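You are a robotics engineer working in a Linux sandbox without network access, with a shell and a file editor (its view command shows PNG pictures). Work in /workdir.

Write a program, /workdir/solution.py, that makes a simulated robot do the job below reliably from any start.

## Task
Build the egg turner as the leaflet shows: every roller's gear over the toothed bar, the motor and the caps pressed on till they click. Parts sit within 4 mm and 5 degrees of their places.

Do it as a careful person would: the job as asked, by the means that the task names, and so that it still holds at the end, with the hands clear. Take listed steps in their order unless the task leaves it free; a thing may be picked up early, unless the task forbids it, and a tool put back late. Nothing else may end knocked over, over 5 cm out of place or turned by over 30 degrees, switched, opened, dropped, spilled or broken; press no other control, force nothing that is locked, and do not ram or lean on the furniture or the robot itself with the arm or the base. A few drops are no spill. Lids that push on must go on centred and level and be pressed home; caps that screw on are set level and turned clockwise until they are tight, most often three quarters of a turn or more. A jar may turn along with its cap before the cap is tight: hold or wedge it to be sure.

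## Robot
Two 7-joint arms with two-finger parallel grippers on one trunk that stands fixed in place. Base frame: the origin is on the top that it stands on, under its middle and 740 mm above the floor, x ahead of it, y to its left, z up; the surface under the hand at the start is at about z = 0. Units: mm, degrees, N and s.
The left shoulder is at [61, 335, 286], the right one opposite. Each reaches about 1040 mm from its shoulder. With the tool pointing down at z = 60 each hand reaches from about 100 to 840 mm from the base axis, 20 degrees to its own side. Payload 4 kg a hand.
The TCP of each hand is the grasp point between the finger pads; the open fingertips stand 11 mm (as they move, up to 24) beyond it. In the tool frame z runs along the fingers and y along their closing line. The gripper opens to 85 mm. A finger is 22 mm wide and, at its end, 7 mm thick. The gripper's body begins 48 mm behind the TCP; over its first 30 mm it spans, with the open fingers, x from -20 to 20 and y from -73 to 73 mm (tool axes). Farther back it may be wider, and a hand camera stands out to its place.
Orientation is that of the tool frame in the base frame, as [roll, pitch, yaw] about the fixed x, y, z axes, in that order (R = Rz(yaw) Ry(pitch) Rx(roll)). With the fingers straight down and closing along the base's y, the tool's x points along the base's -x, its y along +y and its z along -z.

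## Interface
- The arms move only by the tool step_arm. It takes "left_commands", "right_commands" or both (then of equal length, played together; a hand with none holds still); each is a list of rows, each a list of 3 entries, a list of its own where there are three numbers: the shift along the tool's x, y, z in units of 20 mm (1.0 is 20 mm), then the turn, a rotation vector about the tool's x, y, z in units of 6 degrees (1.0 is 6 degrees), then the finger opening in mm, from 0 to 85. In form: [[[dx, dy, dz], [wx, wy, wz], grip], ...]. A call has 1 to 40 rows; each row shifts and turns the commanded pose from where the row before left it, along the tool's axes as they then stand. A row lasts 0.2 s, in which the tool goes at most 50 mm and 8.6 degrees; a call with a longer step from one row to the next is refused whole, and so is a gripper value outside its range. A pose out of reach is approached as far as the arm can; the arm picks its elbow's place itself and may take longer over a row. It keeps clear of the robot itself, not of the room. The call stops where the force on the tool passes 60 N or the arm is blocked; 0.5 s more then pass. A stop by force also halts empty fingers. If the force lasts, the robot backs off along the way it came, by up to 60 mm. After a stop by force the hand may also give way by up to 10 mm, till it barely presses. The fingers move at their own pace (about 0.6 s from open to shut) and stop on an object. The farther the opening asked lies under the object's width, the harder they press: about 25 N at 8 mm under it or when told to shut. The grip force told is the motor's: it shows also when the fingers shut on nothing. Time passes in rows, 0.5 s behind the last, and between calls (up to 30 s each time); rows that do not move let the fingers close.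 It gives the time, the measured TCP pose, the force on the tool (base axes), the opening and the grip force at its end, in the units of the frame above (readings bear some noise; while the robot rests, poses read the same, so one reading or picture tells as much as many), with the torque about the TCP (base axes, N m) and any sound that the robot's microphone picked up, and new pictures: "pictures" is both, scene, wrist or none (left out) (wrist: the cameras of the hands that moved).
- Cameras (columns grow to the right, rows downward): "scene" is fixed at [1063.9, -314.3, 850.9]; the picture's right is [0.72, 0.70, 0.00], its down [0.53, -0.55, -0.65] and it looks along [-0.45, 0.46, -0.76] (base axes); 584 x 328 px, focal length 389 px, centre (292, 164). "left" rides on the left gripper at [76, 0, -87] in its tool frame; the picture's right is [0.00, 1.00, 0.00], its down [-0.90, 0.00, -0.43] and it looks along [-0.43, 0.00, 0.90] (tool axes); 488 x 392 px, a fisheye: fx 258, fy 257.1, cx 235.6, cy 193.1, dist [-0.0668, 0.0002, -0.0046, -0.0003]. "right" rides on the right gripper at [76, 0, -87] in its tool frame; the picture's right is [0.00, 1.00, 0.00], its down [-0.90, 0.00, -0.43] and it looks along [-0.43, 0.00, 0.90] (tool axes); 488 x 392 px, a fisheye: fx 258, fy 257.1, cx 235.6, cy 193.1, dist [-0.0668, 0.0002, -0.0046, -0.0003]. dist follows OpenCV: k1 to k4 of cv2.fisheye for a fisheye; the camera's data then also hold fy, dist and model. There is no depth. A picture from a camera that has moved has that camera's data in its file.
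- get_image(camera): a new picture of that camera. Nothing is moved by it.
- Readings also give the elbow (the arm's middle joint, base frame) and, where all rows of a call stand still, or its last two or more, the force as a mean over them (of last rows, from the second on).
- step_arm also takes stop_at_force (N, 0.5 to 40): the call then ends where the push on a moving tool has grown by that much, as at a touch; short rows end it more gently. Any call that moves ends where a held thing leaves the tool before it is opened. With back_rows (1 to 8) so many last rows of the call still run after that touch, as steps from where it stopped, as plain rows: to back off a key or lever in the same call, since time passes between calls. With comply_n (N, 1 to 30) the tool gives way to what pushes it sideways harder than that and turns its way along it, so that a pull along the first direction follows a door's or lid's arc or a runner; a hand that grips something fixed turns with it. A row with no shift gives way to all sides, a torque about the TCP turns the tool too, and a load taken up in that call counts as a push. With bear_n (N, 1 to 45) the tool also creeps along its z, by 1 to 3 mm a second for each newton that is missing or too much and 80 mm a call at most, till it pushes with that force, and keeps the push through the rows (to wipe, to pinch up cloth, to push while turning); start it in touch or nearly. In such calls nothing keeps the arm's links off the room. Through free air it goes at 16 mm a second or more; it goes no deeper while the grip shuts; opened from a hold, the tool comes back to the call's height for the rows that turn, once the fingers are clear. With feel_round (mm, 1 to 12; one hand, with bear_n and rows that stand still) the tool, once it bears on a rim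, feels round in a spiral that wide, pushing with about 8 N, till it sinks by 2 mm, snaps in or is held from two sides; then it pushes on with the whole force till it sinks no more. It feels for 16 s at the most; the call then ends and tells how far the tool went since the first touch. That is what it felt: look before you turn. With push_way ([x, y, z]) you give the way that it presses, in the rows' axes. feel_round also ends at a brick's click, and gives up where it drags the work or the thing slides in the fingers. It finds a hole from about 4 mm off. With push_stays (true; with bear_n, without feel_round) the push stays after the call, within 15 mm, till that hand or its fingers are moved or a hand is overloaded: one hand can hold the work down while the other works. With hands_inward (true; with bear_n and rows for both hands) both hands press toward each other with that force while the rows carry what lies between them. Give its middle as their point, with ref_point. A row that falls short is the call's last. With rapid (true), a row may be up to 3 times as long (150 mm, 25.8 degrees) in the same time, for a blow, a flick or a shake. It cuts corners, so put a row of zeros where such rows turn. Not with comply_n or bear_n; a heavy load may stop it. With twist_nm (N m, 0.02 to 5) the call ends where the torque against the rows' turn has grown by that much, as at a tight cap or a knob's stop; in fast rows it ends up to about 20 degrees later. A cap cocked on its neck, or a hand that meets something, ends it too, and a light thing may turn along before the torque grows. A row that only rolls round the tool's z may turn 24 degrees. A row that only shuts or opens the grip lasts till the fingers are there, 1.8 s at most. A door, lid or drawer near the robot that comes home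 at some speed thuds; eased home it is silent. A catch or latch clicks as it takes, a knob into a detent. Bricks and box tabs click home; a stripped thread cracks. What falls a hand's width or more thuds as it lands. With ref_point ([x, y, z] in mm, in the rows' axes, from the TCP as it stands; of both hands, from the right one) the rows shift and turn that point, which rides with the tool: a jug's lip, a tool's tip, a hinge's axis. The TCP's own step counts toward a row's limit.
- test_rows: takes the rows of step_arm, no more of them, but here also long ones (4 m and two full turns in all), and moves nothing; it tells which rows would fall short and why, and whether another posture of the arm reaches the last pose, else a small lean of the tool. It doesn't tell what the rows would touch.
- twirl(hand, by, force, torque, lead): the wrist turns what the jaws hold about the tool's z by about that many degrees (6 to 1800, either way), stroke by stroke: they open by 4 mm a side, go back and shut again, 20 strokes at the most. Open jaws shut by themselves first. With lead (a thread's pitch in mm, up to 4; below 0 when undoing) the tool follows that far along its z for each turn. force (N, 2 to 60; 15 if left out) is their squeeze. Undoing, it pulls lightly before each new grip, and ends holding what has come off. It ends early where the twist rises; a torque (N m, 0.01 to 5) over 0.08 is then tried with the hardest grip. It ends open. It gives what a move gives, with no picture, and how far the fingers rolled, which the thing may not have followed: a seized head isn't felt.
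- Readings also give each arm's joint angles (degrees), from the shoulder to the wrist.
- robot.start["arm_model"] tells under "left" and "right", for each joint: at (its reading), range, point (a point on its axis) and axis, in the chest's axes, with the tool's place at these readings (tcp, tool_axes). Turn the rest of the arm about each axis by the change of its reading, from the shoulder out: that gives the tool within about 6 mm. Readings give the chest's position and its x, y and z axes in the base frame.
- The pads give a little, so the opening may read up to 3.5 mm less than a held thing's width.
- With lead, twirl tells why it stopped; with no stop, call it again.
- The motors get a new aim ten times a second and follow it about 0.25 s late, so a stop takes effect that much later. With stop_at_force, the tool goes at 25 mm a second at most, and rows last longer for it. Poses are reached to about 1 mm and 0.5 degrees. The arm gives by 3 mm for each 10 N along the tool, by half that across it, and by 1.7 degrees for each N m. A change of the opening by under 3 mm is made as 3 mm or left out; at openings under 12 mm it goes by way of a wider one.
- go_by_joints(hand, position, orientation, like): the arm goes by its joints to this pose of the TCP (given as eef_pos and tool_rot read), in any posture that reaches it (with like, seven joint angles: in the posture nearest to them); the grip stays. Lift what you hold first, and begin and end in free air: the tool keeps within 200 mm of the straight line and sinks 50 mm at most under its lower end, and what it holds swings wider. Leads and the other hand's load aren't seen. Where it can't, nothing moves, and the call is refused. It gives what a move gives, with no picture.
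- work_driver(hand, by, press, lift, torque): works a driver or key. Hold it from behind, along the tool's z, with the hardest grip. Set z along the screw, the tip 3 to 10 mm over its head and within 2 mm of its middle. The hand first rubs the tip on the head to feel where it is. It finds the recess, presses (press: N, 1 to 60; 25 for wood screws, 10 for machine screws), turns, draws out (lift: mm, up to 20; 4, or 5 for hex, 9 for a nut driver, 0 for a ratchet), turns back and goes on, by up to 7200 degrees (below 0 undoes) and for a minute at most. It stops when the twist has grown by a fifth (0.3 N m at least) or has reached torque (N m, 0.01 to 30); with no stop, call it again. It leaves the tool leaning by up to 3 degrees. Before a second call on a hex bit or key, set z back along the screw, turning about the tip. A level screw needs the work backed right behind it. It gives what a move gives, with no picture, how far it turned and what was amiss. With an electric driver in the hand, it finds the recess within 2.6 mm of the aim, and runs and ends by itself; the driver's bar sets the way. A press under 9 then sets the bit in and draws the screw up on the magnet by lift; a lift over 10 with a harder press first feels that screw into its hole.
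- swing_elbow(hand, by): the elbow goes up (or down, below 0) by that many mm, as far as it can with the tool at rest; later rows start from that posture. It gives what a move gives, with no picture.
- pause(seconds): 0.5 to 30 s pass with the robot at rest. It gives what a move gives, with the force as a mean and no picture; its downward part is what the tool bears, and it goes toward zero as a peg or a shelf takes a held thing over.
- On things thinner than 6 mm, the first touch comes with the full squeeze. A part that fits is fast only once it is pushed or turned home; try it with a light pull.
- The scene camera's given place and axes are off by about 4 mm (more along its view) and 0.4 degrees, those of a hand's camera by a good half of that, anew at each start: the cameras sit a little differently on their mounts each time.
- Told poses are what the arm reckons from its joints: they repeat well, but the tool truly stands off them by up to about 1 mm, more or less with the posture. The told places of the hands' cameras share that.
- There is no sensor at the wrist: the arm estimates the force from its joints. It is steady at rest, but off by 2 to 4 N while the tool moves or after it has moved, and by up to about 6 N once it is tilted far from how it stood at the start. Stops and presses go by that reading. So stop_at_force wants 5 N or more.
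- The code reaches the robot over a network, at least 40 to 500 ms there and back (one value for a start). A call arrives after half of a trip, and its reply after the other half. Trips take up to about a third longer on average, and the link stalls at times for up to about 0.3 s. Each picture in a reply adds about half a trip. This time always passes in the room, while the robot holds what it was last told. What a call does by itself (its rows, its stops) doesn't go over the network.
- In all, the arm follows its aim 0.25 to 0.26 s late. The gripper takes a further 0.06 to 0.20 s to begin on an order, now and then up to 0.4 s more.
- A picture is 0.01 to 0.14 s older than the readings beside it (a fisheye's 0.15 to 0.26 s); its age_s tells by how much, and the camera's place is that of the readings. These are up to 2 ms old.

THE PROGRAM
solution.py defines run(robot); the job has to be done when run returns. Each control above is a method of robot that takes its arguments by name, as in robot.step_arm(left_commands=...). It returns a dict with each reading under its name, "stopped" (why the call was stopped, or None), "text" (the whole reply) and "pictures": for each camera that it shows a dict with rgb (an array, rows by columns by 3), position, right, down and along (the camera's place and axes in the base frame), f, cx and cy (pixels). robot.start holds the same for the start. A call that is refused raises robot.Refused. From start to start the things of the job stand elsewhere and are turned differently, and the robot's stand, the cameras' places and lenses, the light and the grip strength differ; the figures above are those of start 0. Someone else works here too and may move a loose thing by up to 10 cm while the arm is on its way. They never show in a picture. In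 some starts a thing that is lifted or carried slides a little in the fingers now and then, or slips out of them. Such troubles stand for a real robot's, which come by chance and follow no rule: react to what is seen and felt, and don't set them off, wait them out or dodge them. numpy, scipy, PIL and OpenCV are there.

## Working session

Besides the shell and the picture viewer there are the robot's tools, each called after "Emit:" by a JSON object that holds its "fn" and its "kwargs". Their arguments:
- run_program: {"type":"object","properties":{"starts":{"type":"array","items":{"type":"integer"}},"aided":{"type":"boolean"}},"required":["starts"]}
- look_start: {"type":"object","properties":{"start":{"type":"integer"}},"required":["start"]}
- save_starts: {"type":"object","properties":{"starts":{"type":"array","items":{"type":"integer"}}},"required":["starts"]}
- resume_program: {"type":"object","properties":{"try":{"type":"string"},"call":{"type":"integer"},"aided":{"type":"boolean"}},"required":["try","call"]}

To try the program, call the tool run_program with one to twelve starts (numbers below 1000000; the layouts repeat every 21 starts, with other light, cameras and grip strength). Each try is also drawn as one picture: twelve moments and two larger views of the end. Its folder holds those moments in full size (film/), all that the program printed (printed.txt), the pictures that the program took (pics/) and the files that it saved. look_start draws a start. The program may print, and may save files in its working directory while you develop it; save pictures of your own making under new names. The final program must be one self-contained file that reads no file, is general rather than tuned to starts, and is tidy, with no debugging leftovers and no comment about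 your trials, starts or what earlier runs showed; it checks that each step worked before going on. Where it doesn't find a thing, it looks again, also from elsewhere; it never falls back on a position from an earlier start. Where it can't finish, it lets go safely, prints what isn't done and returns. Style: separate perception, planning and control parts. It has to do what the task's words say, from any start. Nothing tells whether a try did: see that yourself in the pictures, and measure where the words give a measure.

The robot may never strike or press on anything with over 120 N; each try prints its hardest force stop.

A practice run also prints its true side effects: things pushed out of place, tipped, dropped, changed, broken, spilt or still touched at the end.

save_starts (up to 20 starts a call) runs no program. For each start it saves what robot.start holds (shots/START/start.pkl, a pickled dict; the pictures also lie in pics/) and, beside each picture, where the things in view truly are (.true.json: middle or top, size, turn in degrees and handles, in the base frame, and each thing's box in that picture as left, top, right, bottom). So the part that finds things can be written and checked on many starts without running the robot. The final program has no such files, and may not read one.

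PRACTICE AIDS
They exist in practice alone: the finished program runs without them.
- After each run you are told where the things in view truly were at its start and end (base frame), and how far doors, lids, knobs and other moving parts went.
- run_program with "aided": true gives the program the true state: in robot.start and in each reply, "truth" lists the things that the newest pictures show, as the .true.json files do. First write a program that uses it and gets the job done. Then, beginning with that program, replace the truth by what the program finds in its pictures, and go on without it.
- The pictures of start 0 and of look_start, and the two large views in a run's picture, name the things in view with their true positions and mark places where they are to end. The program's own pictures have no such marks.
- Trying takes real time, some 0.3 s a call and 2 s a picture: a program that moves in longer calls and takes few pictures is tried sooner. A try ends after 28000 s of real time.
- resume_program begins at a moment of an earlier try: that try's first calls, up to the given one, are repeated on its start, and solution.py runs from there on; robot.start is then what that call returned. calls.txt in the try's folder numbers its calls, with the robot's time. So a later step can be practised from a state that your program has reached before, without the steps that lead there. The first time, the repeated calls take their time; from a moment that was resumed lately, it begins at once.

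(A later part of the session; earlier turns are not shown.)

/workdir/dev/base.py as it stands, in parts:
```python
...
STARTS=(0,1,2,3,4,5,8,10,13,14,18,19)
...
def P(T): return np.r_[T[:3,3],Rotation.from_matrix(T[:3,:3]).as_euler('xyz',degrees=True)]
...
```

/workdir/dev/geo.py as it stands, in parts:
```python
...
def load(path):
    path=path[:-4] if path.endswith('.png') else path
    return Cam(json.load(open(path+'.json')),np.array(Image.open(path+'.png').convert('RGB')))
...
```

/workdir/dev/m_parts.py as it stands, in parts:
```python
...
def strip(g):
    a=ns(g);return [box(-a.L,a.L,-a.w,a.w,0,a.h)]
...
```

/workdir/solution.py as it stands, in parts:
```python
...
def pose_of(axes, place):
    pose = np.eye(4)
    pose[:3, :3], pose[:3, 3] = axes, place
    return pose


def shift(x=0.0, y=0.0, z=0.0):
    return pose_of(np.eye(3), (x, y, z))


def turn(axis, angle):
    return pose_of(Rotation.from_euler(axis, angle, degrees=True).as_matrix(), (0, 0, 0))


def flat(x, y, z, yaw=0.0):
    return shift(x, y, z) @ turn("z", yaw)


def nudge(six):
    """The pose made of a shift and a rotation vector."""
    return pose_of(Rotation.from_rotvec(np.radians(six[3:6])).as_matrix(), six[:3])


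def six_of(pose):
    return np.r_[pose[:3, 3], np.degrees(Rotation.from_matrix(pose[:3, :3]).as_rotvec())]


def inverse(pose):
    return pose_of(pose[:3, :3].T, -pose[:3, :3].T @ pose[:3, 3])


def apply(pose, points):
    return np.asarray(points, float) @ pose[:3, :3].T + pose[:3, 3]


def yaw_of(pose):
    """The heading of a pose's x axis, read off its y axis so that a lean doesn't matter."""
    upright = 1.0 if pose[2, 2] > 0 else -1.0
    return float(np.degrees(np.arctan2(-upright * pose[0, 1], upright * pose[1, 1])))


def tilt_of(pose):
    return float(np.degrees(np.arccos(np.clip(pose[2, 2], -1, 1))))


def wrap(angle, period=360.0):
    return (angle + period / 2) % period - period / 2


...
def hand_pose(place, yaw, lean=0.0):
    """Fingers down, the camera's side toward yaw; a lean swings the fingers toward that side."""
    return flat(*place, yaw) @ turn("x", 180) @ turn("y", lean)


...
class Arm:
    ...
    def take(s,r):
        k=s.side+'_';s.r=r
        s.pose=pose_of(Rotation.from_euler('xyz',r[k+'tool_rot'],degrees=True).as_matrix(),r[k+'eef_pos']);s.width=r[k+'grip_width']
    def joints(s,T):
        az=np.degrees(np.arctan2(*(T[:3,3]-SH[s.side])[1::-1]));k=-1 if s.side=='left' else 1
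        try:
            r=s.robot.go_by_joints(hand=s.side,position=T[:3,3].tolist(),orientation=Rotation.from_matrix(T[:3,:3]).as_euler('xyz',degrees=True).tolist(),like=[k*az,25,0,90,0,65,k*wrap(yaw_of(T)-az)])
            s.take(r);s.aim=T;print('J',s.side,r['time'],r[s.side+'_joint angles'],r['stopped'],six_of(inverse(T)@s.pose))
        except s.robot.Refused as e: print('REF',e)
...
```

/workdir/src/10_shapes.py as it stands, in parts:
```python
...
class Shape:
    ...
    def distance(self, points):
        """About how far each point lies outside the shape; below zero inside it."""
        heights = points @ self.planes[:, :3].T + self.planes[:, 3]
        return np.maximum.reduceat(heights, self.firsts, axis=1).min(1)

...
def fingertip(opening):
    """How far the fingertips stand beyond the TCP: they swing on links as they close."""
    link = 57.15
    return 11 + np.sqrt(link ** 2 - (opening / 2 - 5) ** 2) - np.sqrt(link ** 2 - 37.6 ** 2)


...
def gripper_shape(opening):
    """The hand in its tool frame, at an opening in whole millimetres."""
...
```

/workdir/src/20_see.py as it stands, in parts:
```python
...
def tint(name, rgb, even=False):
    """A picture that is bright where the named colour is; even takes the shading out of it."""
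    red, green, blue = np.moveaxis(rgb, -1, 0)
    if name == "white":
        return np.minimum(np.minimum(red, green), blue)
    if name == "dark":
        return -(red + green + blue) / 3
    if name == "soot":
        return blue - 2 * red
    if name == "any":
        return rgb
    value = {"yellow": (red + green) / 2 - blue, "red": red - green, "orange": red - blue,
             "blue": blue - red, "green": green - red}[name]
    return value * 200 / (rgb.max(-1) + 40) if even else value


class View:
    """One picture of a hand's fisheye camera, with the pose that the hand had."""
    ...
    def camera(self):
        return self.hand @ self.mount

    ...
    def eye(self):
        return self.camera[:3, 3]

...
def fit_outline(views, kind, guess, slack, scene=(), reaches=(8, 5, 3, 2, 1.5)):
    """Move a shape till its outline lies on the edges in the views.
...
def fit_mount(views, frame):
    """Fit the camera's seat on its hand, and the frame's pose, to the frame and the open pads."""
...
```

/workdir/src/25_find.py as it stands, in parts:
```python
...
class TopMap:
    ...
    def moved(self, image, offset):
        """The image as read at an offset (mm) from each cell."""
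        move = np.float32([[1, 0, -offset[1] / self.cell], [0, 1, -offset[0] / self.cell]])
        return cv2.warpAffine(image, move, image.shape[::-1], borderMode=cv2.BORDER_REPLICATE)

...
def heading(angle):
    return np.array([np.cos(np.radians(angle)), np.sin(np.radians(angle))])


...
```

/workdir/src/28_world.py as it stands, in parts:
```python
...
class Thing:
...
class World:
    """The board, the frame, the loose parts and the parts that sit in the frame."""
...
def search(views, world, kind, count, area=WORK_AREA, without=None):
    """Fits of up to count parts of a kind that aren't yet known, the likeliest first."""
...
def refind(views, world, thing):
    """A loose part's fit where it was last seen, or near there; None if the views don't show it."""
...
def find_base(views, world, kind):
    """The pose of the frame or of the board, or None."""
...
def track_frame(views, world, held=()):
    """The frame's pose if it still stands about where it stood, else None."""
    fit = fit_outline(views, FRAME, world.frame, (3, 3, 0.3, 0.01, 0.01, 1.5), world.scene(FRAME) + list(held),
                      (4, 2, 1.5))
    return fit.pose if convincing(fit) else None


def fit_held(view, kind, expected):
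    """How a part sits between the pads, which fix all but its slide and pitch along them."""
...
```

```bash
cd /workdir; python - <<'E'
s=open('/workdir/src/20_see.py').read()
s=s.replace("        return blue - 2 * red\n","        return -rgb.max(-1) - np.maximum(red - blue, 0)\n")
open('/workdir/src/20_see.py','w').write(s)
E
cat > src/30_plan.py <<'E'
# ======================================================================================
# Planning
# ======================================================================================

SHOULDERS = {"left": np.array([61.0, 335.0, 286.0]), "right": np.array([61.0, -335.0, 286.0])}
WRIST_TO_TCP, REACH, WRIST_TURN = 309.5, 714.0, 140.0
CLEAR_HEIGHT = 140.0            # of the TCP, at which a held part passes over everything
CAMERA_PLACE = np.array([76.0, 0.0, -87.0])

# The leaflet's steps: each part with its seats in the frame.
STEPS = (
    (BAR, [flat(MOTOR_X - BAR_PIN_X, BAR_Y, FLOOR)]),
    (ROLLER, [flat(x, 0, 22.55, 90) for x in NOTCHES[::-1]]),
    (KEEPER, [flat(0, y, WALL_TOP + 4) for y in (82, -82)]),
    (CAP, [flat(x, y, WALL_TOP + 8 + 7.5) for x, y in PINS[::-1]]),
    (MOTOR, [flat(MOTOR_X, 0, FLOOR)]),
    (DRIVE_ARM, [flat(MOTOR_X, BAR_Y / 2, FLOOR + MOTOR_TOP + 4, 90)]),
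    (DIVIDER, [flat(0, y, 49.5) for y in SLOTS[::-1]]),
)


@dataclasses.dataclass
class Grasp:
    hold: np.ndarray            # the hand's pose in the part's coordinates
    width: float                # of the part between the pads
    opening: float              # of the fingers as they come down over it
    cost: float = 0.0
    final: bool = True          # whether the part can be put into its seat from this grasp


@dataclasses.dataclass
class Move:
    """Take a thing with one hand and bring it to a seat, or else to a free place on the board."""
    side: str
    thing: Thing
    grasp: Grasp
    goal: np.ndarray            # in the frame's coordinates for a seat, else in the base frame
    seat: np.ndarray = None


def bearing(side, pose):
    x, y = (pose[:3, 3] - SHOULDERS[side])[:2]
    return float(np.degrees(np.arctan2(y, x)))


def wrist_of(pose):
    return apply(pose, (0, 0, -WRIST_TO_TCP))


def raised(pose, height=CLEAR_HEIGHT):
    return shift(z=max(0.0, height - pose[2, 3])) @ pose


def stretch(side, pose):
    return float(np.linalg.norm(wrist_of(raised(pose)) - SHOULDERS[side]))


def reaches(side, pose):
    return (stretch(side, pose) <= REACH and abs(wrap(yaw_of(pose) - bearing(side, pose))) <= WRIST_TURN
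            and wrist_of(pose)[0] > 330)


def pulled_in(side, pose):
    """The pose moved toward the shoulder till the arm reaches it."""
    while stretch(side, pose) > REACH:
        way = (SHOULDERS[side] - wrist_of(pose))[:2]
        pose = shift(*(5 * way / np.linalg.norm(way))) @ pose
    return pose


def camera_pose(place, yaw, lean=0.0):
    """The hand's pose that puts its camera at a place."""
    pose = hand_pose((0, 0, 0), yaw, lean)
    return shift(*(np.asarray(place, float) - apply(pose, CAMERA_PLACE))) @ pose


def look_pose(side, target, yaw, height, slant=15.0):
    """A pose from which the camera, that high over the target, sees it back along that slant."""
    def candidate(turned, lean):
        place = np.r_[target[:2] + height * np.tan(np.radians(slant)) * heading(turned), target[2] + height]
        return camera_pose(place, turned, lean)

    outward = bearing(side, shift(*target))
    pose = candidate(outward + np.clip(wrap(yaw - outward), -WRIST_TURN + 10, WRIST_TURN - 10), 0)
    if stretch(side, pose) < REACH + 30:
        return pulled_in(side, pose)
    for lean in (0, 10, 20):
        pose = candidate(outward, lean)
        if reaches(side, pose):
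            break
    return pulled_in(side, pose)


def route(side, start, goal):
    """Poses from start to goal that turn the wrist the way it can go, and keep it within reach."""
    yaws = [bearing(side, p) + wrap(yaw_of(p) - bearing(side, p)) for p in (start, goal)]
    tilts = [six_of(inverse(hand_pose(p[:3, 3], yaw)) @ p) for p, yaw in zip((start, goal), yaws)]
    turning = abs(yaws[1] - yaws[0]) + np.linalg.norm(tilts[1] - tilts[0])
    count = int(np.ceil(max(turning / 7.5, np.linalg.norm(goal[:3, 3] - start[:3, 3]) / 36, 1)))
    poses = []
    for share in np.arange(1, count + 1) / count:
        def mix(a, b):
            return a + (b - a) * share
        pose = hand_pose((0, 0, mix(start[2, 3], goal[2, 3])), mix(*yaws)) @ nudge(mix(*tilts))
        poses.append(shift(*(mix(wrist_of(start), wrist_of(goal)) - wrist_of(pose))[:2]) @ pose)
    return poses


def hold_at(point, flip, lean, depth, width, roll=0.0):
    """The hand's pose that has a point depth behind the fingertips, in the middle between the pads."""
    return (turn("z", flip) @ shift(*point) @ turn("x", 180 + roll) @ turn("y", lean)
            @ shift(z=depth - fingertip(width)))


def lying(thing):
    return 45 < tilt_of(thing.pose) < 135


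def grasps(thing):
    """The ways to take a thing. The camera's side of the hand is toward the near end of a strip."""
    kind, found = thing.kind, []

    def add(width, opening, flips, places, leans, depth, final=True, rolls=(0,), base=np.eye(4), cost=0.0):
        for flip, (rank, (x, z)), lean, roll in itertools.product(flips, enumerate(places), leans, rolls):
            hold = base @ hold_at((x, 0, z), flip, lean, depth - 11 * np.sin(np.radians(abs(lean))), width, roll)
            found.append(Grasp(hold, width, opening, cost + rank + (abs(lean) + abs(roll)) / 8, final))

    both, leans = (0, 180), (0, 10, -10, 20, -20)
    if kind is BAR:
        add(11, 26, [180], [(-126.5, 20)], leans, 8)
        add(11, 26, [0], [(126.5, 20)], leans, 8, final=False)
    elif kind is ROLLER:
        add(22, 32, both, [(10, 0), (30, 0), (-10, 0)], (0,), 4, rolls=(0, 10, -10))
        add(22, 32, both, [(10, 0), (30, 0), (-10, 0)], leans[1:], 6.5, rolls=(0, 10, -10))
    elif kind is KEEPER:
        add(16, 28, both, [(36, 0)], leans[:3], 3)
        add(16, 24, both, [(0, 0), (50, 0)], leans, 3, final=False)
    elif kind is DRIVE_ARM:
        add(18, 28, both, [(-22, 0)], leans[:3], 3)
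        add(18, 26, both, [(0, 0), (22, 0)], leans, 3, final=False)
    elif kind is DIVIDER:
        add(4, 20, both, [(30, 8), (55, 8)], leans, 7)
    elif kind is MOTOR:
        level = inverse(thing.pose) @ flat(*apply(thing.pose, (0, 0, 22)), yaw_of(thing.pose)) @ shift(z=-22)
        add(46, 60, both, [(0, 22), (0, 26)], leans, 7)
        for base in (np.eye(4), level):
            add(46, 58, both, [(0, 22), (0, 26)], leans + (30, -30), 7, final=False, base=base)
            add(38, 50, (90, 270), [(0, 22), (0, 26)], leans + (30, -30), 7, final=False, base=base)
    elif lying(thing):
        add(16.5, 28, both, [(0, 0), (3, 0), (-3, 0), (5.5, 0), (-5.5, 0)], leans + (25, -25, 45, -45), 6.6,
            final=False, rolls=(0, 15, -15), base=turn("y", -90))
    else:
        upright = tilt_of(thing.pose) < 90
        add(17, 28, range(0, 360, 15), [(0, 0), (4, 0), (-4, 0), (0, 3)], (0, 10, 20) + (() if upright else (-25,)),
            5, final=upright, base=np.eye(4) if upright else turn("y", 180))
    return sorted(found, key=lambda grasp: grasp.cost)


def clearance(points, obstacles):
    """How far the nearest of the points stays from the obstacles, up to 20 mm."""
    least = 20.0
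    for shape, pose in obstacles:
        local = apply(inverse(pose), points)
        local = local[((local > shape.low - least) & (local < shape.high + least)).all(1)]
        if len(local):
            least = min(least, shape.distance(local).min())
    return least


def hand_room(hand, grasp, obstacles):
    """The room that the fingers have round a part, both open and shut on it."""
    points = np.vstack([gripper_shape(int(opening)).skin for opening in (grasp.width, grasp.opening)])
    points = apply(hand, points)
    return clearance(points[points[:, 2] < 90], obstacles)


def seat_variants(kind, seat):
    turns = range(0, 360, 15) if kind is CAP else (0, 180) if kind.reversible else (0,)
    return [seat @ turn("z", angle) for angle in turns]


def carried(kind, hold):
    """The hold as it counts for setting down: a roller may turn about its own axle."""
    if kind is not ROLLER:
        return hold
    return turn("x", -np.degrees(np.arctan2(hold[2, 1] * np.sign(hold[1, 1]), abs(hold[1, 1])))) @ hold


def seat_cost(world, side, kind, variant, hold):
    """What speaks against filling a seat this way round; None where the hand can't."""
    in_frame = variant @ carried(kind, hold)
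    hand = world.frame @ in_frame
    if not reaches(side, hand) or (kind is DRIVE_ARM and in_frame[1, 3] < BAR_Y / 2):
        return None
    if kind is CAP:
        return abs(wrap(yaw_of(in_frame) + 90)) / 30
    return abs(wrap(yaw_of(hand) - bearing(side, hand))) / 100


def plan_seating(world, thing, seats, sides, obstacles=None):
    """The best move that takes a thing straight to one of the seats, with its cost; or None."""
    obstacles = world.obstacles(thing) if obstacles is None else obstacles
    options = []
    for grasp, (side, side_cost) in itertools.product(grasps(thing), sides.items()):
        hand = thing.pose @ grasp.hold
        if grasp.final and reaches(side, hand):
            cost = grasp.cost + side_cost + abs(wrap(yaw_of(hand) - bearing(side, hand))) / 100
            options.append((cost, side, grasp))
    best = None
    for cost, side, grasp in sorted(options, key=lambda option: option[0]):
        if best and cost >= best[0]:
            break
        ends = [(extra + 2 * rank, seat, variant) for rank, seat in enumerate(seats)
                for variant in seat_variants(thing.kind, seat)
                for extra in [seat_cost(world, side, thing.kind, variant, grasp.hold)] if extra is not None]
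        room = hand_room(thing.pose @ grasp.hold, grasp, obstacles) if ends else -1
        if room > 0:
            extra, seat, variant = min(ends, key=lambda end: end[0])
            cost += extra + max(0.0, 2 - room) * 2
            if not best or cost < best[0]:
                best = cost, Move(side, thing, grasp, variant, seat)
    return best


def free_places(world, without):
    """Places on the board with room around them, the roomiest and most central first."""
    scene, places = world.scene(without), []
    for x, y in itertools.product(range(-120, 121, 30), range(-400, 401, 20)):
        place = apply(world.board, (x, y, 0))
        ring = np.array([np.r_[place[:2] + r * heading(a), world.level + 5]
                         for r in (0, 20, 40) for a in range(0, 360, 45)])
        room = clearance(ring, scene)
        if room > 2:
            places.append((np.hypot(x + 20, (y + 30) / 3) / 20 - room, place))
    return [place for _, place in sorted(places, key=lambda item: item[0])]


def set_down_pose(world, thing, grasp, attitude, place):
    """The part's pose when it, or else a fingertip, has just come down to the board."""
    corners = np.vstack([thing.kind.shape.corners, apply(grasp.hold, gripper_shape(int(grasp.width)).corners)])
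    heights = apply(attitude, corners)[:, 2]
    own = heights[:len(thing.kind.shape.corners)].min()
    lowest = min(own, heights.min() - 0.5)
    return shift(place[0], place[1], world.level - lowest) @ attitude if own - lowest < 3.5 else None


def plan_setting_down(world, thing, sides, attitudes, useful=lambda pose: True):
    """A move that sets a thing down on a free place in one of the attitudes, if useful likes it there."""
    obstacles, verdicts, takes = world.obstacles(thing), {}, []
    for grasp, (side, side_cost) in itertools.product(grasps(thing), sides.items()):
        hand = thing.pose @ grasp.hold
        if reaches(side, hand) and any(set_down_pose(world, thing, grasp, a, (0, 0)) is not None
                                       for a in attitudes[:1]):
            takes.append((grasp.cost + side_cost, side, grasp))
    takes.sort(key=lambda take: take[0])
    takes = list(itertools.islice((t for t in takes if hand_room(thing.pose @ t[2].hold, t[2], obstacles) > 0.3), 12))
    places = free_places(world, thing)[:40] if takes else []
    for (_, side, grasp), (i, place), (j, attitude) in itertools.product(takes, enumerate(places), enumerate(attitudes)):
        goal = set_down_pose(world, thing, grasp, attitude, place)
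        hand = goal @ carried(thing.kind, grasp.hold)
        if (reaches(side, hand) and hand_room(shift(z=3) @ hand, grasp, obstacles) > 2
                and clearance(apply(shift(z=5) @ goal, thing.kind.shape.skin), obstacles) > 4):
            if (i, j) not in verdicts:
                verdicts[i, j] = useful(goal)
            if verdicts[i, j]:
                return Move(side, thing, grasp, goal)
    return None


def plan_tipping(world, thing, sides):
    """A move that tips a cap by most of a quarter turn toward standing; its weight does the rest."""
    attitude = turn("y", 17 if lying(thing) else 107)
    if not lying(thing):
        attitude = attitude @ turn("z", 0)
    yaws = sorted(range(-180, 180, 30), key=lambda yaw: abs(wrap(yaw - yaw_of(thing.pose @ turn("y", -90)))))
    return plan_setting_down(world, thing, sides, [turn("z", yaw) @ attitude for yaw in yaws])


def plan_move(world, thing, seats, sides):
    """The next move for a thing: to a seat, or else one that brings it nearer to that; or None."""
    def direct(candidate, among):
        if candidate.kind is CAP and tilt_of(candidate.pose) > 45:
            return plan_tipping(world, candidate, among)
        seating = plan_seating(world, candidate, seats, among, world.obstacles(thing))
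        return seating and seating[1]

    move = direct(thing, sides)
    if move:
        return move
    lie = turn("y", 90 * round(tilt_of(thing.pose) / 90)) if thing.kind is CAP else np.eye(4)
    start = yaw_of(thing.pose @ inverse(lie))
    attitudes = [turn("z", yaw) @ lie for yaw in sorted(range(-180, 180, 30), key=lambda y: abs(wrap(y - start)))]
    was = thing.pose

    def useful(goal):
        thing.pose = goal
        onward = direct(thing, sides)
        thing.pose = was
        return onward is not None

    return plan_setting_down(world, thing, sides, attitudes, useful)


E
cat > src/40_control.py <<'E'
# ======================================================================================
# Control
# ======================================================================================

class Trouble(Exception):
    """A step didn't go as planned; the job backs off, looks and tries again."""


class Arm:
    """One arm with its gripper and camera. It keeps the pose last commanded, which rows build on."""

    def __init__(self, robot, side):
        self.robot, self.side = robot, side
        self._read(robot.start)
        self.aim, self.grip = self.pose, 85.0
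        picture = robot.start["pictures"][side]
        axes = Rotation.from_matrix(np.transpose([picture[k] for k in ("right", "down", "along")])).as_matrix()
        self.mount = inverse(self.pose) @ pose_of(axes, picture["position"])

    def _read(self, reply):
        self.reply = reply
        rotation = Rotation.from_euler("xyz", reply[self.side + "_tool_rot"], degrees=True)
        self.pose = pose_of(rotation.as_matrix(), reply[self.side + "_eef_pos"])
        self.opening = reply[self.side + "_grip_width"]
        self.force = np.asarray(reply[self.side + "_force"], float)
        self.joints = np.asarray(reply[self.side + "_joint angles"], float)

    @property
    def clicked(self):
        return "click" in self.reply["text"].lower()

    def _rows(self, way, pace):
        rows, last = [], self.aim
        for pose in way:
            step = six_of(inverse(last) @ pose)
            count = max(1, int(np.ceil(max(np.linalg.norm(step[:3]) / pace, np.linalg.norm(step[3:]) / 8.4))))
            for k in range(count):
                along = nudge(step * k / count)[:3, :3].T @ step[:3]
                rows.append([(along / count / 20).tolist(), (step[3:] / count / 6).tolist(), self.grip])
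            last = pose
        return rows

    def move(self, *way, grip=None, still=0, pace=48.0, **options):
        """Go through the poses in straight lines. Tells why the robot stopped, if it did."""
        self.grip = self.grip if grip is None else float(grip)
        rows = self._rows(way, pace) + [[[0, 0, 0], [0, 0, 0], self.grip]] * still
        self.aim = way[-1] if way else self.aim
        while rows:
            batch, rows = rows[:40], rows[40:]
            wanted = {k: v for k, v in options.items() if k != "pictures" or not rows}
            try:
                self._read(self.robot.step_arm(**{self.side + "_commands": batch}, **wanted))
            except self.robot.Refused as refusal:
                self.aim = self.pose
                raise Trouble(f"the {self.side} arm refused a move: {refusal}") from refusal
            if self.reply["stopped"]:
                self.aim = self.pose
                return self.reply["stopped"]
        return None

    def go(self, *way, **options):
        """A move through free air, which has to arrive."""
        stopped = self.move(*way, **options)
        miss = six_of(inverse(self.aim) @ self.pose)
        if stopped or np.linalg.norm(miss[:3]) > 6 or np.linalg.norm(miss[3:]) > 3:
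            self.aim = self.pose
            raise Trouble(f"the {self.side} arm didn't arrive: {stopped or 'it fell short'}")

    def travel(self, goal, **options):
        """Up, across at a clear height and down again."""
        start, end = raised(self.aim), raised(goal)
        way = [start, start] if start[2, 3] > self.aim[2, 3] + 1 else []
        way += route(self.side, start, end)
        self.go(*way, *([end, goal] if end[2, 3] > goal[2, 3] + 1 else []), **options)

    def view(self):
        return View(self.reply["pictures"][self.side], self.pose, self.mount, self.opening)

    def look(self, goal=None, direct=False, **options):
        """Come to rest, at a goal if there is one, and take a picture."""
        if goal is None or direct:
            self.go(*([] if goal is None else [goal]), still=3, pictures="wrist", **options)
        else:
            self.travel(goal, still=3, pictures="wrist", **options)
        return self.view()

    def unwind(self, goal):
        """Go to a pose by the joints, into the plain posture with the elbow up."""
        sign, outward = (-1 if self.side == "left" else 1), bearing(self.side, goal)
        like = [sign * outward, 25, 0, 90, 0, 65, sign * wrap(yaw_of(goal) - outward)]
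        orientation = Rotation.from_matrix(goal[:3, :3]).as_euler("xyz", degrees=True)
        try:
            self._read(self.robot.go_by_joints(hand=self.side, position=goal[:3, 3].tolist(),
                                               orientation=orientation.tolist(), like=like))
        except self.robot.Refused as refusal:
            raise Trouble(f"the {self.side} arm can't change its posture: {refusal}") from refusal
        self.aim = self.pose if self.reply["stopped"] else goal

    @property
    def park_pose(self):
        return hand_pose((480, 480 if self.side == "left" else -480, 280), 0)

    def feel(self, goal, force=6.0, pace=4.0, **options):
        """Move slowly toward a goal. Tells whether something was touched on the way."""
        stopped = self.move(goal, stop_at_force=force, pace=pace, **options)
        return stopped is not None

    def press(self, force, seconds=2.0, **options):
        """Bear straight down with a force. Tells whether a click was heard."""
        self.move(still=int(seconds / 0.2), bear_n=force, push_way=(-self.aim[2, :3]).tolist(), **options)
        self.aim = self.pose
        return self.clicked


E
cat > src/50_job.py <<'E'
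# ======================================================================================
# The job
# ======================================================================================

SURVEY = (("right", -200), ("right", 40), ("left", 480), ("left", 260))
KIT = ((BAR, 1), (ROLLER, 6), (KEEPER, 2), (DIVIDER, 2), (DRIVE_ARM, 1), (MOTOR, 1), (CAP, 4))
ENTRY = {BAR: 12, ROLLER: 28, KEEPER: 23, CAP: 14, MOTOR: 12, DRIVE_ARM: 18, DIVIDER: 23}


class Job:
    def __init__(self, robot):
        self.arms = {side: Arm(robot, side) for side in SHOULDERS}
        self.world, self.active = World(), None
        self.held = self.hold = None    # the thing in the active hand, and its pose in that hand

    # ---- Arms -------------------------------------------------------------------------

    def use(self, side):
        """Give one arm the work space, after the other has left it."""
        arm = self.arms[side]
        if self.active not in (None, arm):
            self.active.travel(self.active.park_pose)
        self.active = arm
        if abs(arm.joints[2]) > 70 and self.held is None:
            arm.go(raised(arm.aim, 230))
            arm.unwind(arm.park_pose)
        return arm

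    def sides(self):
        return {side: 0.0 if arm is self.active else 1.5 for side, arm in self.arms.items()}

    # ---- Looking ----------------------------------------------------------------------

    def get_ready(self):
        """Bring both arms into a plain posture, and find the cameras' seats and the kit."""
        for arm in self.arms.values():
            arm.unwind(arm.park_pose)
        views = []
        for side in ("right", "left"):
            arm = self.use(side)
            own = [arm.look(camera_pose((610, y, 380), 0, 12), grip=85) for s, y in SURVEY if s == side]
            self.calibrate(arm, views + own)
            for view in own:
                view.mount = arm.mount
            views += own
        self.take_stock(views)

    def calibrate(self, arm, views):
        frame = find_base(views, self.world, FRAME)
        if frame is None:
            raise Trouble("the frame isn't in sight")
        middle = frame[:3, 3] + (0, 0, 120)
        poses = [hand_pose(middle, yaw) for yaw in (-60, 20, 100)] + [camera_pose(middle + (-100, 0, 130), 0, 35)]
        close = [arm.look(pulled_in(arm.side, pose)) for pose in poses]
        arm.mount, self.world.frame = fit_mount(close, frame)

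    def take_stock(self, views):
        """Find the frame, the board and all loose parts anew."""
        world = self.world
        world.loose = []
        for kind in (FRAME, BOARD):
            pose = find_base(views, world, kind)
            if pose is None:
                raise Trouble(f"the {kind.name} isn't in sight")
            setattr(world, kind.name, pose)
        for kind, count in KIT:
            count -= sum(thing.kind is kind for thing in world.fitted + [self.held] if thing)
            world.loose += [Thing(kind, fit.pose) for fit in (search(views, world, kind, count) if count else [])]

    def survey(self, again=0):
        """Look over the whole table; when that is done again, from other places."""
        x, dy, height = ((610, 0, 380), (660, -90, 300), (560, 90, 300))[again % 3]
        stations = SURVEY if self.active.side == "right" else SURVEY[:1:-1] + SURVEY[1::-1]
        self.take_stock([self.use(side).look(pulled_in(side, camera_pose((x, y + dy, height), 0, 12)), grip=85)
                         for side, y in stations])

    def examine(self, thing, side, yaw):
        """Look closely at a loose part, and follow it if it has been moved."""
        arm, small = self.use(side), thing.kind in (CAP, MOTOR)
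        for _ in range(3):
            target = thing.pose[:3, 3]
            stations = ((150, 32), (160, -5)) if small else ((230, 20),)
            views = [arm.look(look_pose(side, target, yaw, *station), grip=85) for station in stations]
            fit = refind(views, self.world, thing)
            if fit is None:
                break
            thing.pose, thing.examined = fit.pose, True
            if np.linalg.norm(fit.pose[:3, 3] - target) < 25:
                return views
        self.world.loose.remove(thing)
        raise Trouble(f"a {thing.kind.name} isn't where it was")

    def watch_frame(self, views):
        """Bring the frame's pose up to date, with a wider look if it has been moved."""
        arm, world = self.active, self.world
        held = [] if self.held is None else [(self.held.kind.shape, views[-1].hand @ self.hold)]
        pose = track_frame(views, world, held)
        if pose is not None:
            world.frame = pose
            return
        above = camera_pose(world.frame[:3, 3] + (50, 0, 340), 0, 5)
        pose = find_base([arm.look(pulled_in(arm.side, above))], world, FRAME)
        if pose is not None:
            world.frame = pose
        raise Trouble("the frame has been moved")

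    def watch_held(self, view):
        """Bring the held part's pose in the hand up to date."""
        fit = fit_held(view, self.held.kind, self.hold)
        if fit.support < 0.4:
            raise Trouble(f"the {self.held.kind.name} isn't in the hand as it was")
        self.hold = fit.pose

    # ---- Handling ---------------------------------------------------------------------

    def choose(self, kind, seats):
        """Pick the next loose part, look at it and plan its move."""
        world = self.world
        things = [thing for thing in world.loose if thing.kind is kind]
        plans = [plan for thing in things for plan in [plan_seating(world, thing, seats, self.sides())] if plan]
        if plans:
            move = min(plans, key=lambda plan: plan[0])[1]
            thing, side, yaw = move.thing, move.side, yaw_of(move.thing.pose @ move.grasp.hold)
        else:
            thing = things[0]
            side = min(SHOULDERS, key=lambda s: np.linalg.norm(thing.pose[:3, 3] - SHOULDERS[s]))
            yaw = bearing(side, thing.pose)
        views = self.examine(thing, side, yaw)
        move = plan_move(world, thing, seats, self.sides())
        if move is None:
            raise Trouble(f"there is no way to take the {kind.name}")
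        if move.side != side:
            views = self.examine(thing, move.side, yaw_of(thing.pose @ move.grasp.hold))
            move = plan_move(world, thing, seats, {move.side: 0.0, side: 50.0})
            if move is None:
                raise Trouble(f"there is no way to take the {kind.name}")
        return move, views

    def pick(self, move, views):
        arm, thing, grasp = self.use(move.side), move.thing, move.grasp
        top = apply(thing.pose, thing.kind.shape.corners)[:, 2].max()
        hand = thing.pose @ grasp.hold
        rise = top + 8 - apply(hand, gripper_shape(int(grasp.opening)).corners)[:, 2].min()
        view = arm.look(shift(z=rise) @ hand, grip=grasp.opening)
        slack = (2, 2, 1, 0.01, 0.01, 0.01) if thing.kind is CAP else (2, 2, 1, 0.3, 0.5, 1)
        scene = self.world.scene(thing)
        if not fit_outline([view], thing.kind, thing.pose, slack, scene, (4, 2, 1.5)).support > 0.4:
            raise Trouble(f"the {thing.kind.name} has been moved")
        thing.pose = fit_outline(views + [view], thing.kind, thing.pose, slack, scene, (3, 2, 1.5)).pose
        hand = thing.pose @ grasp.hold
        if arm.feel(hand, still=1) and arm.pose[2, 3] > hand[2, 3] + 2.5:
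            raise Trouble(f"the fingers met something over the {thing.kind.name}")
        before = arm.pose
        arm.move(grip=0, still=1)
        if not grasp.width - 4.5 < arm.opening < grasp.width + 3:
            arm.move(grip=grasp.opening, still=1)
            raise Trouble(f"the fingers didn't shut on the {thing.kind.name}")
        hold = inverse(before) @ thing.pose
        planned = inverse(grasp.hold)
        self.held, self.hold = thing, shift(hold[0, 3] - planned[0, 3], 0, hold[2, 3] - planned[2, 3]) @ planned
        self.hold = inverse(carried(thing.kind, inverse(self.hold)))
        self.world.loose.remove(thing)
        arm.go(shift(z=20) @ arm.aim, pace=7)

    def let_go(self, width):
        """Open a little and draw the fingers straight up."""
        arm = self.active
        thing, self.held = self.held, None
        thing.pose = arm.pose @ self.hold
        arm.move(grip=width, still=1)
        arm.move(shift(z=25) @ arm.aim, pace=8)
        return thing

    def set_down(self, move):
        arm, hand = self.active, move.goal @ inverse(self.hold)
        arm.travel(shift(z=15) @ hand)
        arm.feel(hand, pace=2.5, still=1)
        thing = self.let_go(move.grasp.opening)
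        if thing.kind is CAP:
            thing.pose = flat(*thing.pose[:3, 3])
        self.world.loose.append(thing)

    def line_up(self, move, lift, direct):
        """Hold the part that high over its seat, and look at both."""
        view = self.active.look(shift(z=lift) @ self.world.frame @ move.goal @ inverse(self.hold), direct)
        self.watch_held(view)
        self.watch_frame([view])

    def insert(self, move):
        arm, kind = self.active, move.thing.kind
        self.line_up(move, 70 - apply(move.goal, kind.shape.corners)[:, 2].min(), direct=False)
        side_step = shift(y=-2.5) if kind is BAR else np.eye(4)
        goal = move.goal
        self.line_up(dataclasses.replace(move, goal=side_step @ goal), ENTRY[kind], direct=True)
        hand = self.world.frame @ goal @ inverse(self.hold)
        arm.go(shift(z=ENTRY[kind] - 1) @ hand, still=1)
        arm.feel(shift(z=-1) @ hand, pace=2.5, still=3, pictures="wrist")
        print("  down", kind.name, (arm.pose - hand)[:3, 3], arm.force, arm.reply["stopped"], arm.clicked)
        if kind in (CAP, MOTOR):
            click = arm.press(28, 3.0)
            print("  pressed", click, (arm.pose - hand)[:3, 3], arm.force, arm.reply["text"][:400])
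            arm.go(shift(z=0.5) @ arm.pose, still=2)
        thing = self.let_go(move.grasp.width + (5 if kind is ROLLER else 8))
        thing.pose = move.seat
        self.world.fitted.append(thing)
        self.check(thing)

    def check(self, thing):
        """Look whether a part sits in its seat."""
        arm, world = self.active, self.world
        seat = world.frame @ thing.pose
        view = arm.look(look_pose(arm.side, seat[:3, 3], yaw_of(arm.aim), 200, 20), grip=85)
        self.watch_frame([view])
        fit = fit_outline([view], thing.kind, world.frame @ thing.pose, (3, 3, 3, 0.3, 2, 2), world.scene(thing))
        print("  check", thing.kind.name, round(fit.support, 2), fit.seen, six_of(inverse(world.frame @ thing.pose) @ fit.pose))

    # ---- Steps ------------------------------------------------------------------------

    def build(self, kind, seats):
        seats, troubles = list(seats), 0
        while seats:
            try:
                if not any(thing.kind is kind for thing in self.world.loose):
                    self.survey(troubles)
                    if not any(thing.kind is kind for thing in self.world.loose):
                        raise Trouble(f"no {kind.name} is in sight")
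                move, views = self.choose(kind, seats if kind is CAP else seats[:1])
                self.pick(move, views)
                if move.seat is None:
                    self.set_down(move)
                else:
                    self.insert(move)
                    seats = [seat for seat in seats if seat is not move.seat]
            except Trouble as trouble:
                print("TROUBLE", trouble)
                troubles += 1
                if troubles > 2 or self.held is not None:
                    raise

    def run(self):
        self.get_ready()
        for kind, seats in STEPS:
            self.build(kind, seats)
        self.active.travel(self.active.park_pose)


def run(robot):
    Job(robot).run()
E
cat > dev/hook.py <<'E'


# ---- dev logging ----
import pickle as _pk, traceback as _tb, time as _tm, sys as _sys, io as _io
_LOG=dict(views=[],calls=[],truth=[],events=[])
_view=Arm.view;_read=Arm._read;_run=run;_J=[None]
def _state():
    j=_J[0]
    if j is None: return None
    w=j.world
    return dict(frame=w.frame,board=w.board,loose=[(t.kind.name,t.pose) for t in w.loose],fitted=[(t.kind.name,t.pose) for t in w.fitted],held=j.held and j.held.kind.name,hold=j.hold)
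def _v(s):
    v=_view(s);p=s.reply['pictures'][s.side];f=_sys._getframe(2);who=[]
    while f and len(who)<3:
        if not f.f_code.co_name.startswith('<'): who.append(f.f_code.co_name)
        f=f.f_back
    _LOG['views'].append(dict(side=s.side,hand=s.pose,mount=s.mount,w=s.opening,pic={k:x for k,x in p.items() if k!='rgb'},png=cv2.imencode('.png',np.asarray(p['rgb']))[1],who=who,state=_state(),call=len(_LOG['calls']),truth=s.reply.get('truth')))
    return v
def _r(s,r):
    _read(s,r)
    if r is not s.robot.start: _LOG['calls'].append(dict(side=s.side,t=r['time'],pose=s.pose,aim=getattr(s,'aim',None),w=s.opening,f=s.force,q=s.joints,stopped=r['stopped'],text=r['text'],who=_sys._getframe(2).f_code.co_name+'<'+_sys._getframe(3).f_code.co_name))
Arm.view=_v;Arm._read=_r
_init=Job.__init__
def _i(s,robot): _init(s,robot);_J[0]=s
Job.__init__=_i
def _wrap(name):
    f=getattr(Job,name)
    def g(s,*a,**k):
        m=a[0] if a else None
        d='%s %s cost %.1f %s'%(m.side,m.thing.kind.name,m.grasp.cost,np.round(m.thing.pose[:3,3])) if isinstance(m,Move) else ''
        print('[c%d v%d t%.0f] %s %s'%(len(_LOG['calls']),len(_LOG['views']),_LOG['calls'][-1]['t'] if _LOG['calls'] else 0,name,d))
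        return f(s,*a,**k)
    setattr(Job,name,g)
for _n in ('pick','set_down','survey','recover'):
    if hasattr(Job,_n): _wrap(_n)
def run(robot):
    np.set_printoptions(precision=1,suppress=True,linewidth=170);t=_tm.process_time()
    try: _run(robot)
    except Exception: _tb.print_exc(file=_sys.stdout)
    _LOG['end']=_state();_pk.dump(_LOG,open('log.pkl','wb'));print('cpu %.0f'%(_tm.process_time()-t));print(' '*2000)
E
cat > mk.sh <<'E'
#!/bin/bash
cd /workdir
if [ "$1" = final ]; then cat src/*.py > solution.py; else cat src/*.py dev/hook.py $2 > solution.py; fi
python -m pyflakes solution.py 2>/dev/null | head; python -c "import ast;ast.parse(open('/workdir/solution.py').read())"
E
chmod +x mk.sh; ./mk.sh
cat > dev/t.py <<'E'
from base import *
W=pickle.load(open('worlds.pkl','rb'));KN={k.name:k for k,_ in KIT}
for st in STARTS[:12]:
    w=World();w.frame,w.board,L=W[st];w.loose=[Thing(KN[n],p) for n,p in L];act='left';out=[];t0=time.time()
    for kind,seats in STEPS:
        seats=list(seats);n=0
        while seats and n<14:
            n+=1;sides={s:0. if s==act else 1.5 for s in SHOULDERS};ss=seats if kind is CAP else seats[:1]
            things=[t for t in w.loose if t.kind is kind];plans=[p for t in things for p in [plan_seating(w,t,ss,sides)] if p]
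            th=min(plans,key=lambda p:p[0])[1].thing if plans else things[0]
            m=plan_move(w,th,ss,sides)
            if m is None: out.append('NONE '+kind.name+str(P(th.pose)));break
            act=m.side;h=th.pose@m.grasp.hold
            if m.seat is None:
                out.append('%s>%s%s(%d,%d|%d,%d)'%(kind.name[0],act[0],np.round(m.goal[:2,3]).astype(int),yaw_of(h),180-tilt_of(h),yaw_of(m.goal@m.grasp.hold),180-tilt_of(m.goal@m.grasp.hold)));th.pose=m.goal if tilt_of(m.goal)>45 or kind is not CAP else flat(*m.goal[:2,3],w.level+7.5)
            else:
                out.append('%s%s%.0f'%(kind.name[0].upper(),act[0],m.grasp.cost));w.loose.remove(th);th.pose=m.seat;w.fitted.append(th);seats=[s for s in seats if s is not m.seat]
    print(st,' '.join(out),'%.0fs'%(time.time()-t0))
E
cd dev; timeout 550 python t.py
```

```text
0 Tl0 Rl0 Rl0 Rl1 Rr0 Rr0 Rr0 Kl0 Kl0 Cl0 Cl1 c>l[580 400](0,10|0,9) c>l[ 670 -140](0,0|0,72) Cr0 c>l[580 400](-7,10|0,9) c>l[ 670 -140](0,0|0,72) Cr0 Ml0 Dl1 Ll0 Ll0 3s
1 Tl0 Rl0 Rl0 Rl0 Rr0 Rr0 Rr0 Kl0 Kl0 Cl0 Cl0 Cl0 Cl2 Ml0 Dl0 Ll0 Ll0 1s
2 Tl0 Rl0 Rl0 Rl0 Rr0 Rr0 Rr0 Kl0 Kl0 Cl0 Cl1 Cl2 NONE cap[ 765.74    2.87    8.09 -174.39   90.     94.68] Ml0 Dl0 Ll0 Ll0 1s
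3 Tl0 Rl0 Rl1 Rl2 Rr0 Rr0 Rr1 Kl0 Kl0 Cl0 Cl1 Cl1 c>r[ 660 -190](133,0|0,72) Cr0 m>r[ 600 -170](25,22|29,20) Ml1 Dl1 Ll0 Ll0 1s
4 Tl0 Rl0 Rl0 Rl0 Rr0 Rr0 Rr0 Kl0 Kl0 Cl0 Cl0 Cl0 Cl1 Ml0 Dl1 Ll0 Ll0 1s
5 Tl0 Rl0 Rr0 Rr0 Rr0 Rr0 Rr0 Kl0 Kl0 Cl1 Cl1 Cr0 Cr1 Ml0 Dl1 Ll0 Ll0 1s
8 Tl0 Rl0 Rl0 Rl0 Rr0 Rr0 Rr0 Kl0 Kl0 Cl0 Cl0 Cl0 c>l[581 401](-1,10|0,9) c>l[ 671 -139](0,0|0,72) Cr0 Ml0 Dl1 Ll0 Ll0 2s
10 Tl0 Rl0 Rl0 Rl0 Rr0 Rr0 Rr0 Kl0 Kl0 Cl0 Cl0 Cl2 c>l[580 400](-3,9|0,9) c>l[ 671 -140](0,0|0,72) Cr0 Ml1 Dl0 Ll0 Ll0 2s
13 Tl0 Rl0 Rl0 Rl1 Rr0 Rr0 Rr0 Kl0 Kl0 Cl0 Cl0 Cl0 Cl0 Ml2 Dl1 Ll0 Ll0 1s
14 Tl0 Rl0 Rl0 Rl0 Rr0 Rr0 Rr0 Kl0 Kl0 Cl0 Cl0 c>l[581 400](0,10|0,9) c>l[ 670 -140](0,0|0,72) Cr0 NONE cap[750.63 374.88   9.58 -44.57  90.     0.  ] Ml0 Dl0 Ll0 Ll0 2s
18 Tl0 Rl0 Rl0 Rl0 Rr0 Rr0 Rr0 Kl0 Kl0 Cl0 Cl0 Cl0 c>l[581 400](-5,10|0,9) c>l[ 670 -140](0,0|0,72) Cr0 Ml0 Dl1 Ll0 Ll0 2s
19 Tl0 Rl0 Rl0 Rl0 Rr0 Rr0 Rr0 Kl0 Kl0 Cl0 Cl0 Cl0 Cl1 Ml1 Dl1 Ll0 Ll0 1s<sys>:0: UserWarning: Gimbal lock detected. Setting third angle to zero since it is not possible to uniquely determine all angles.
```

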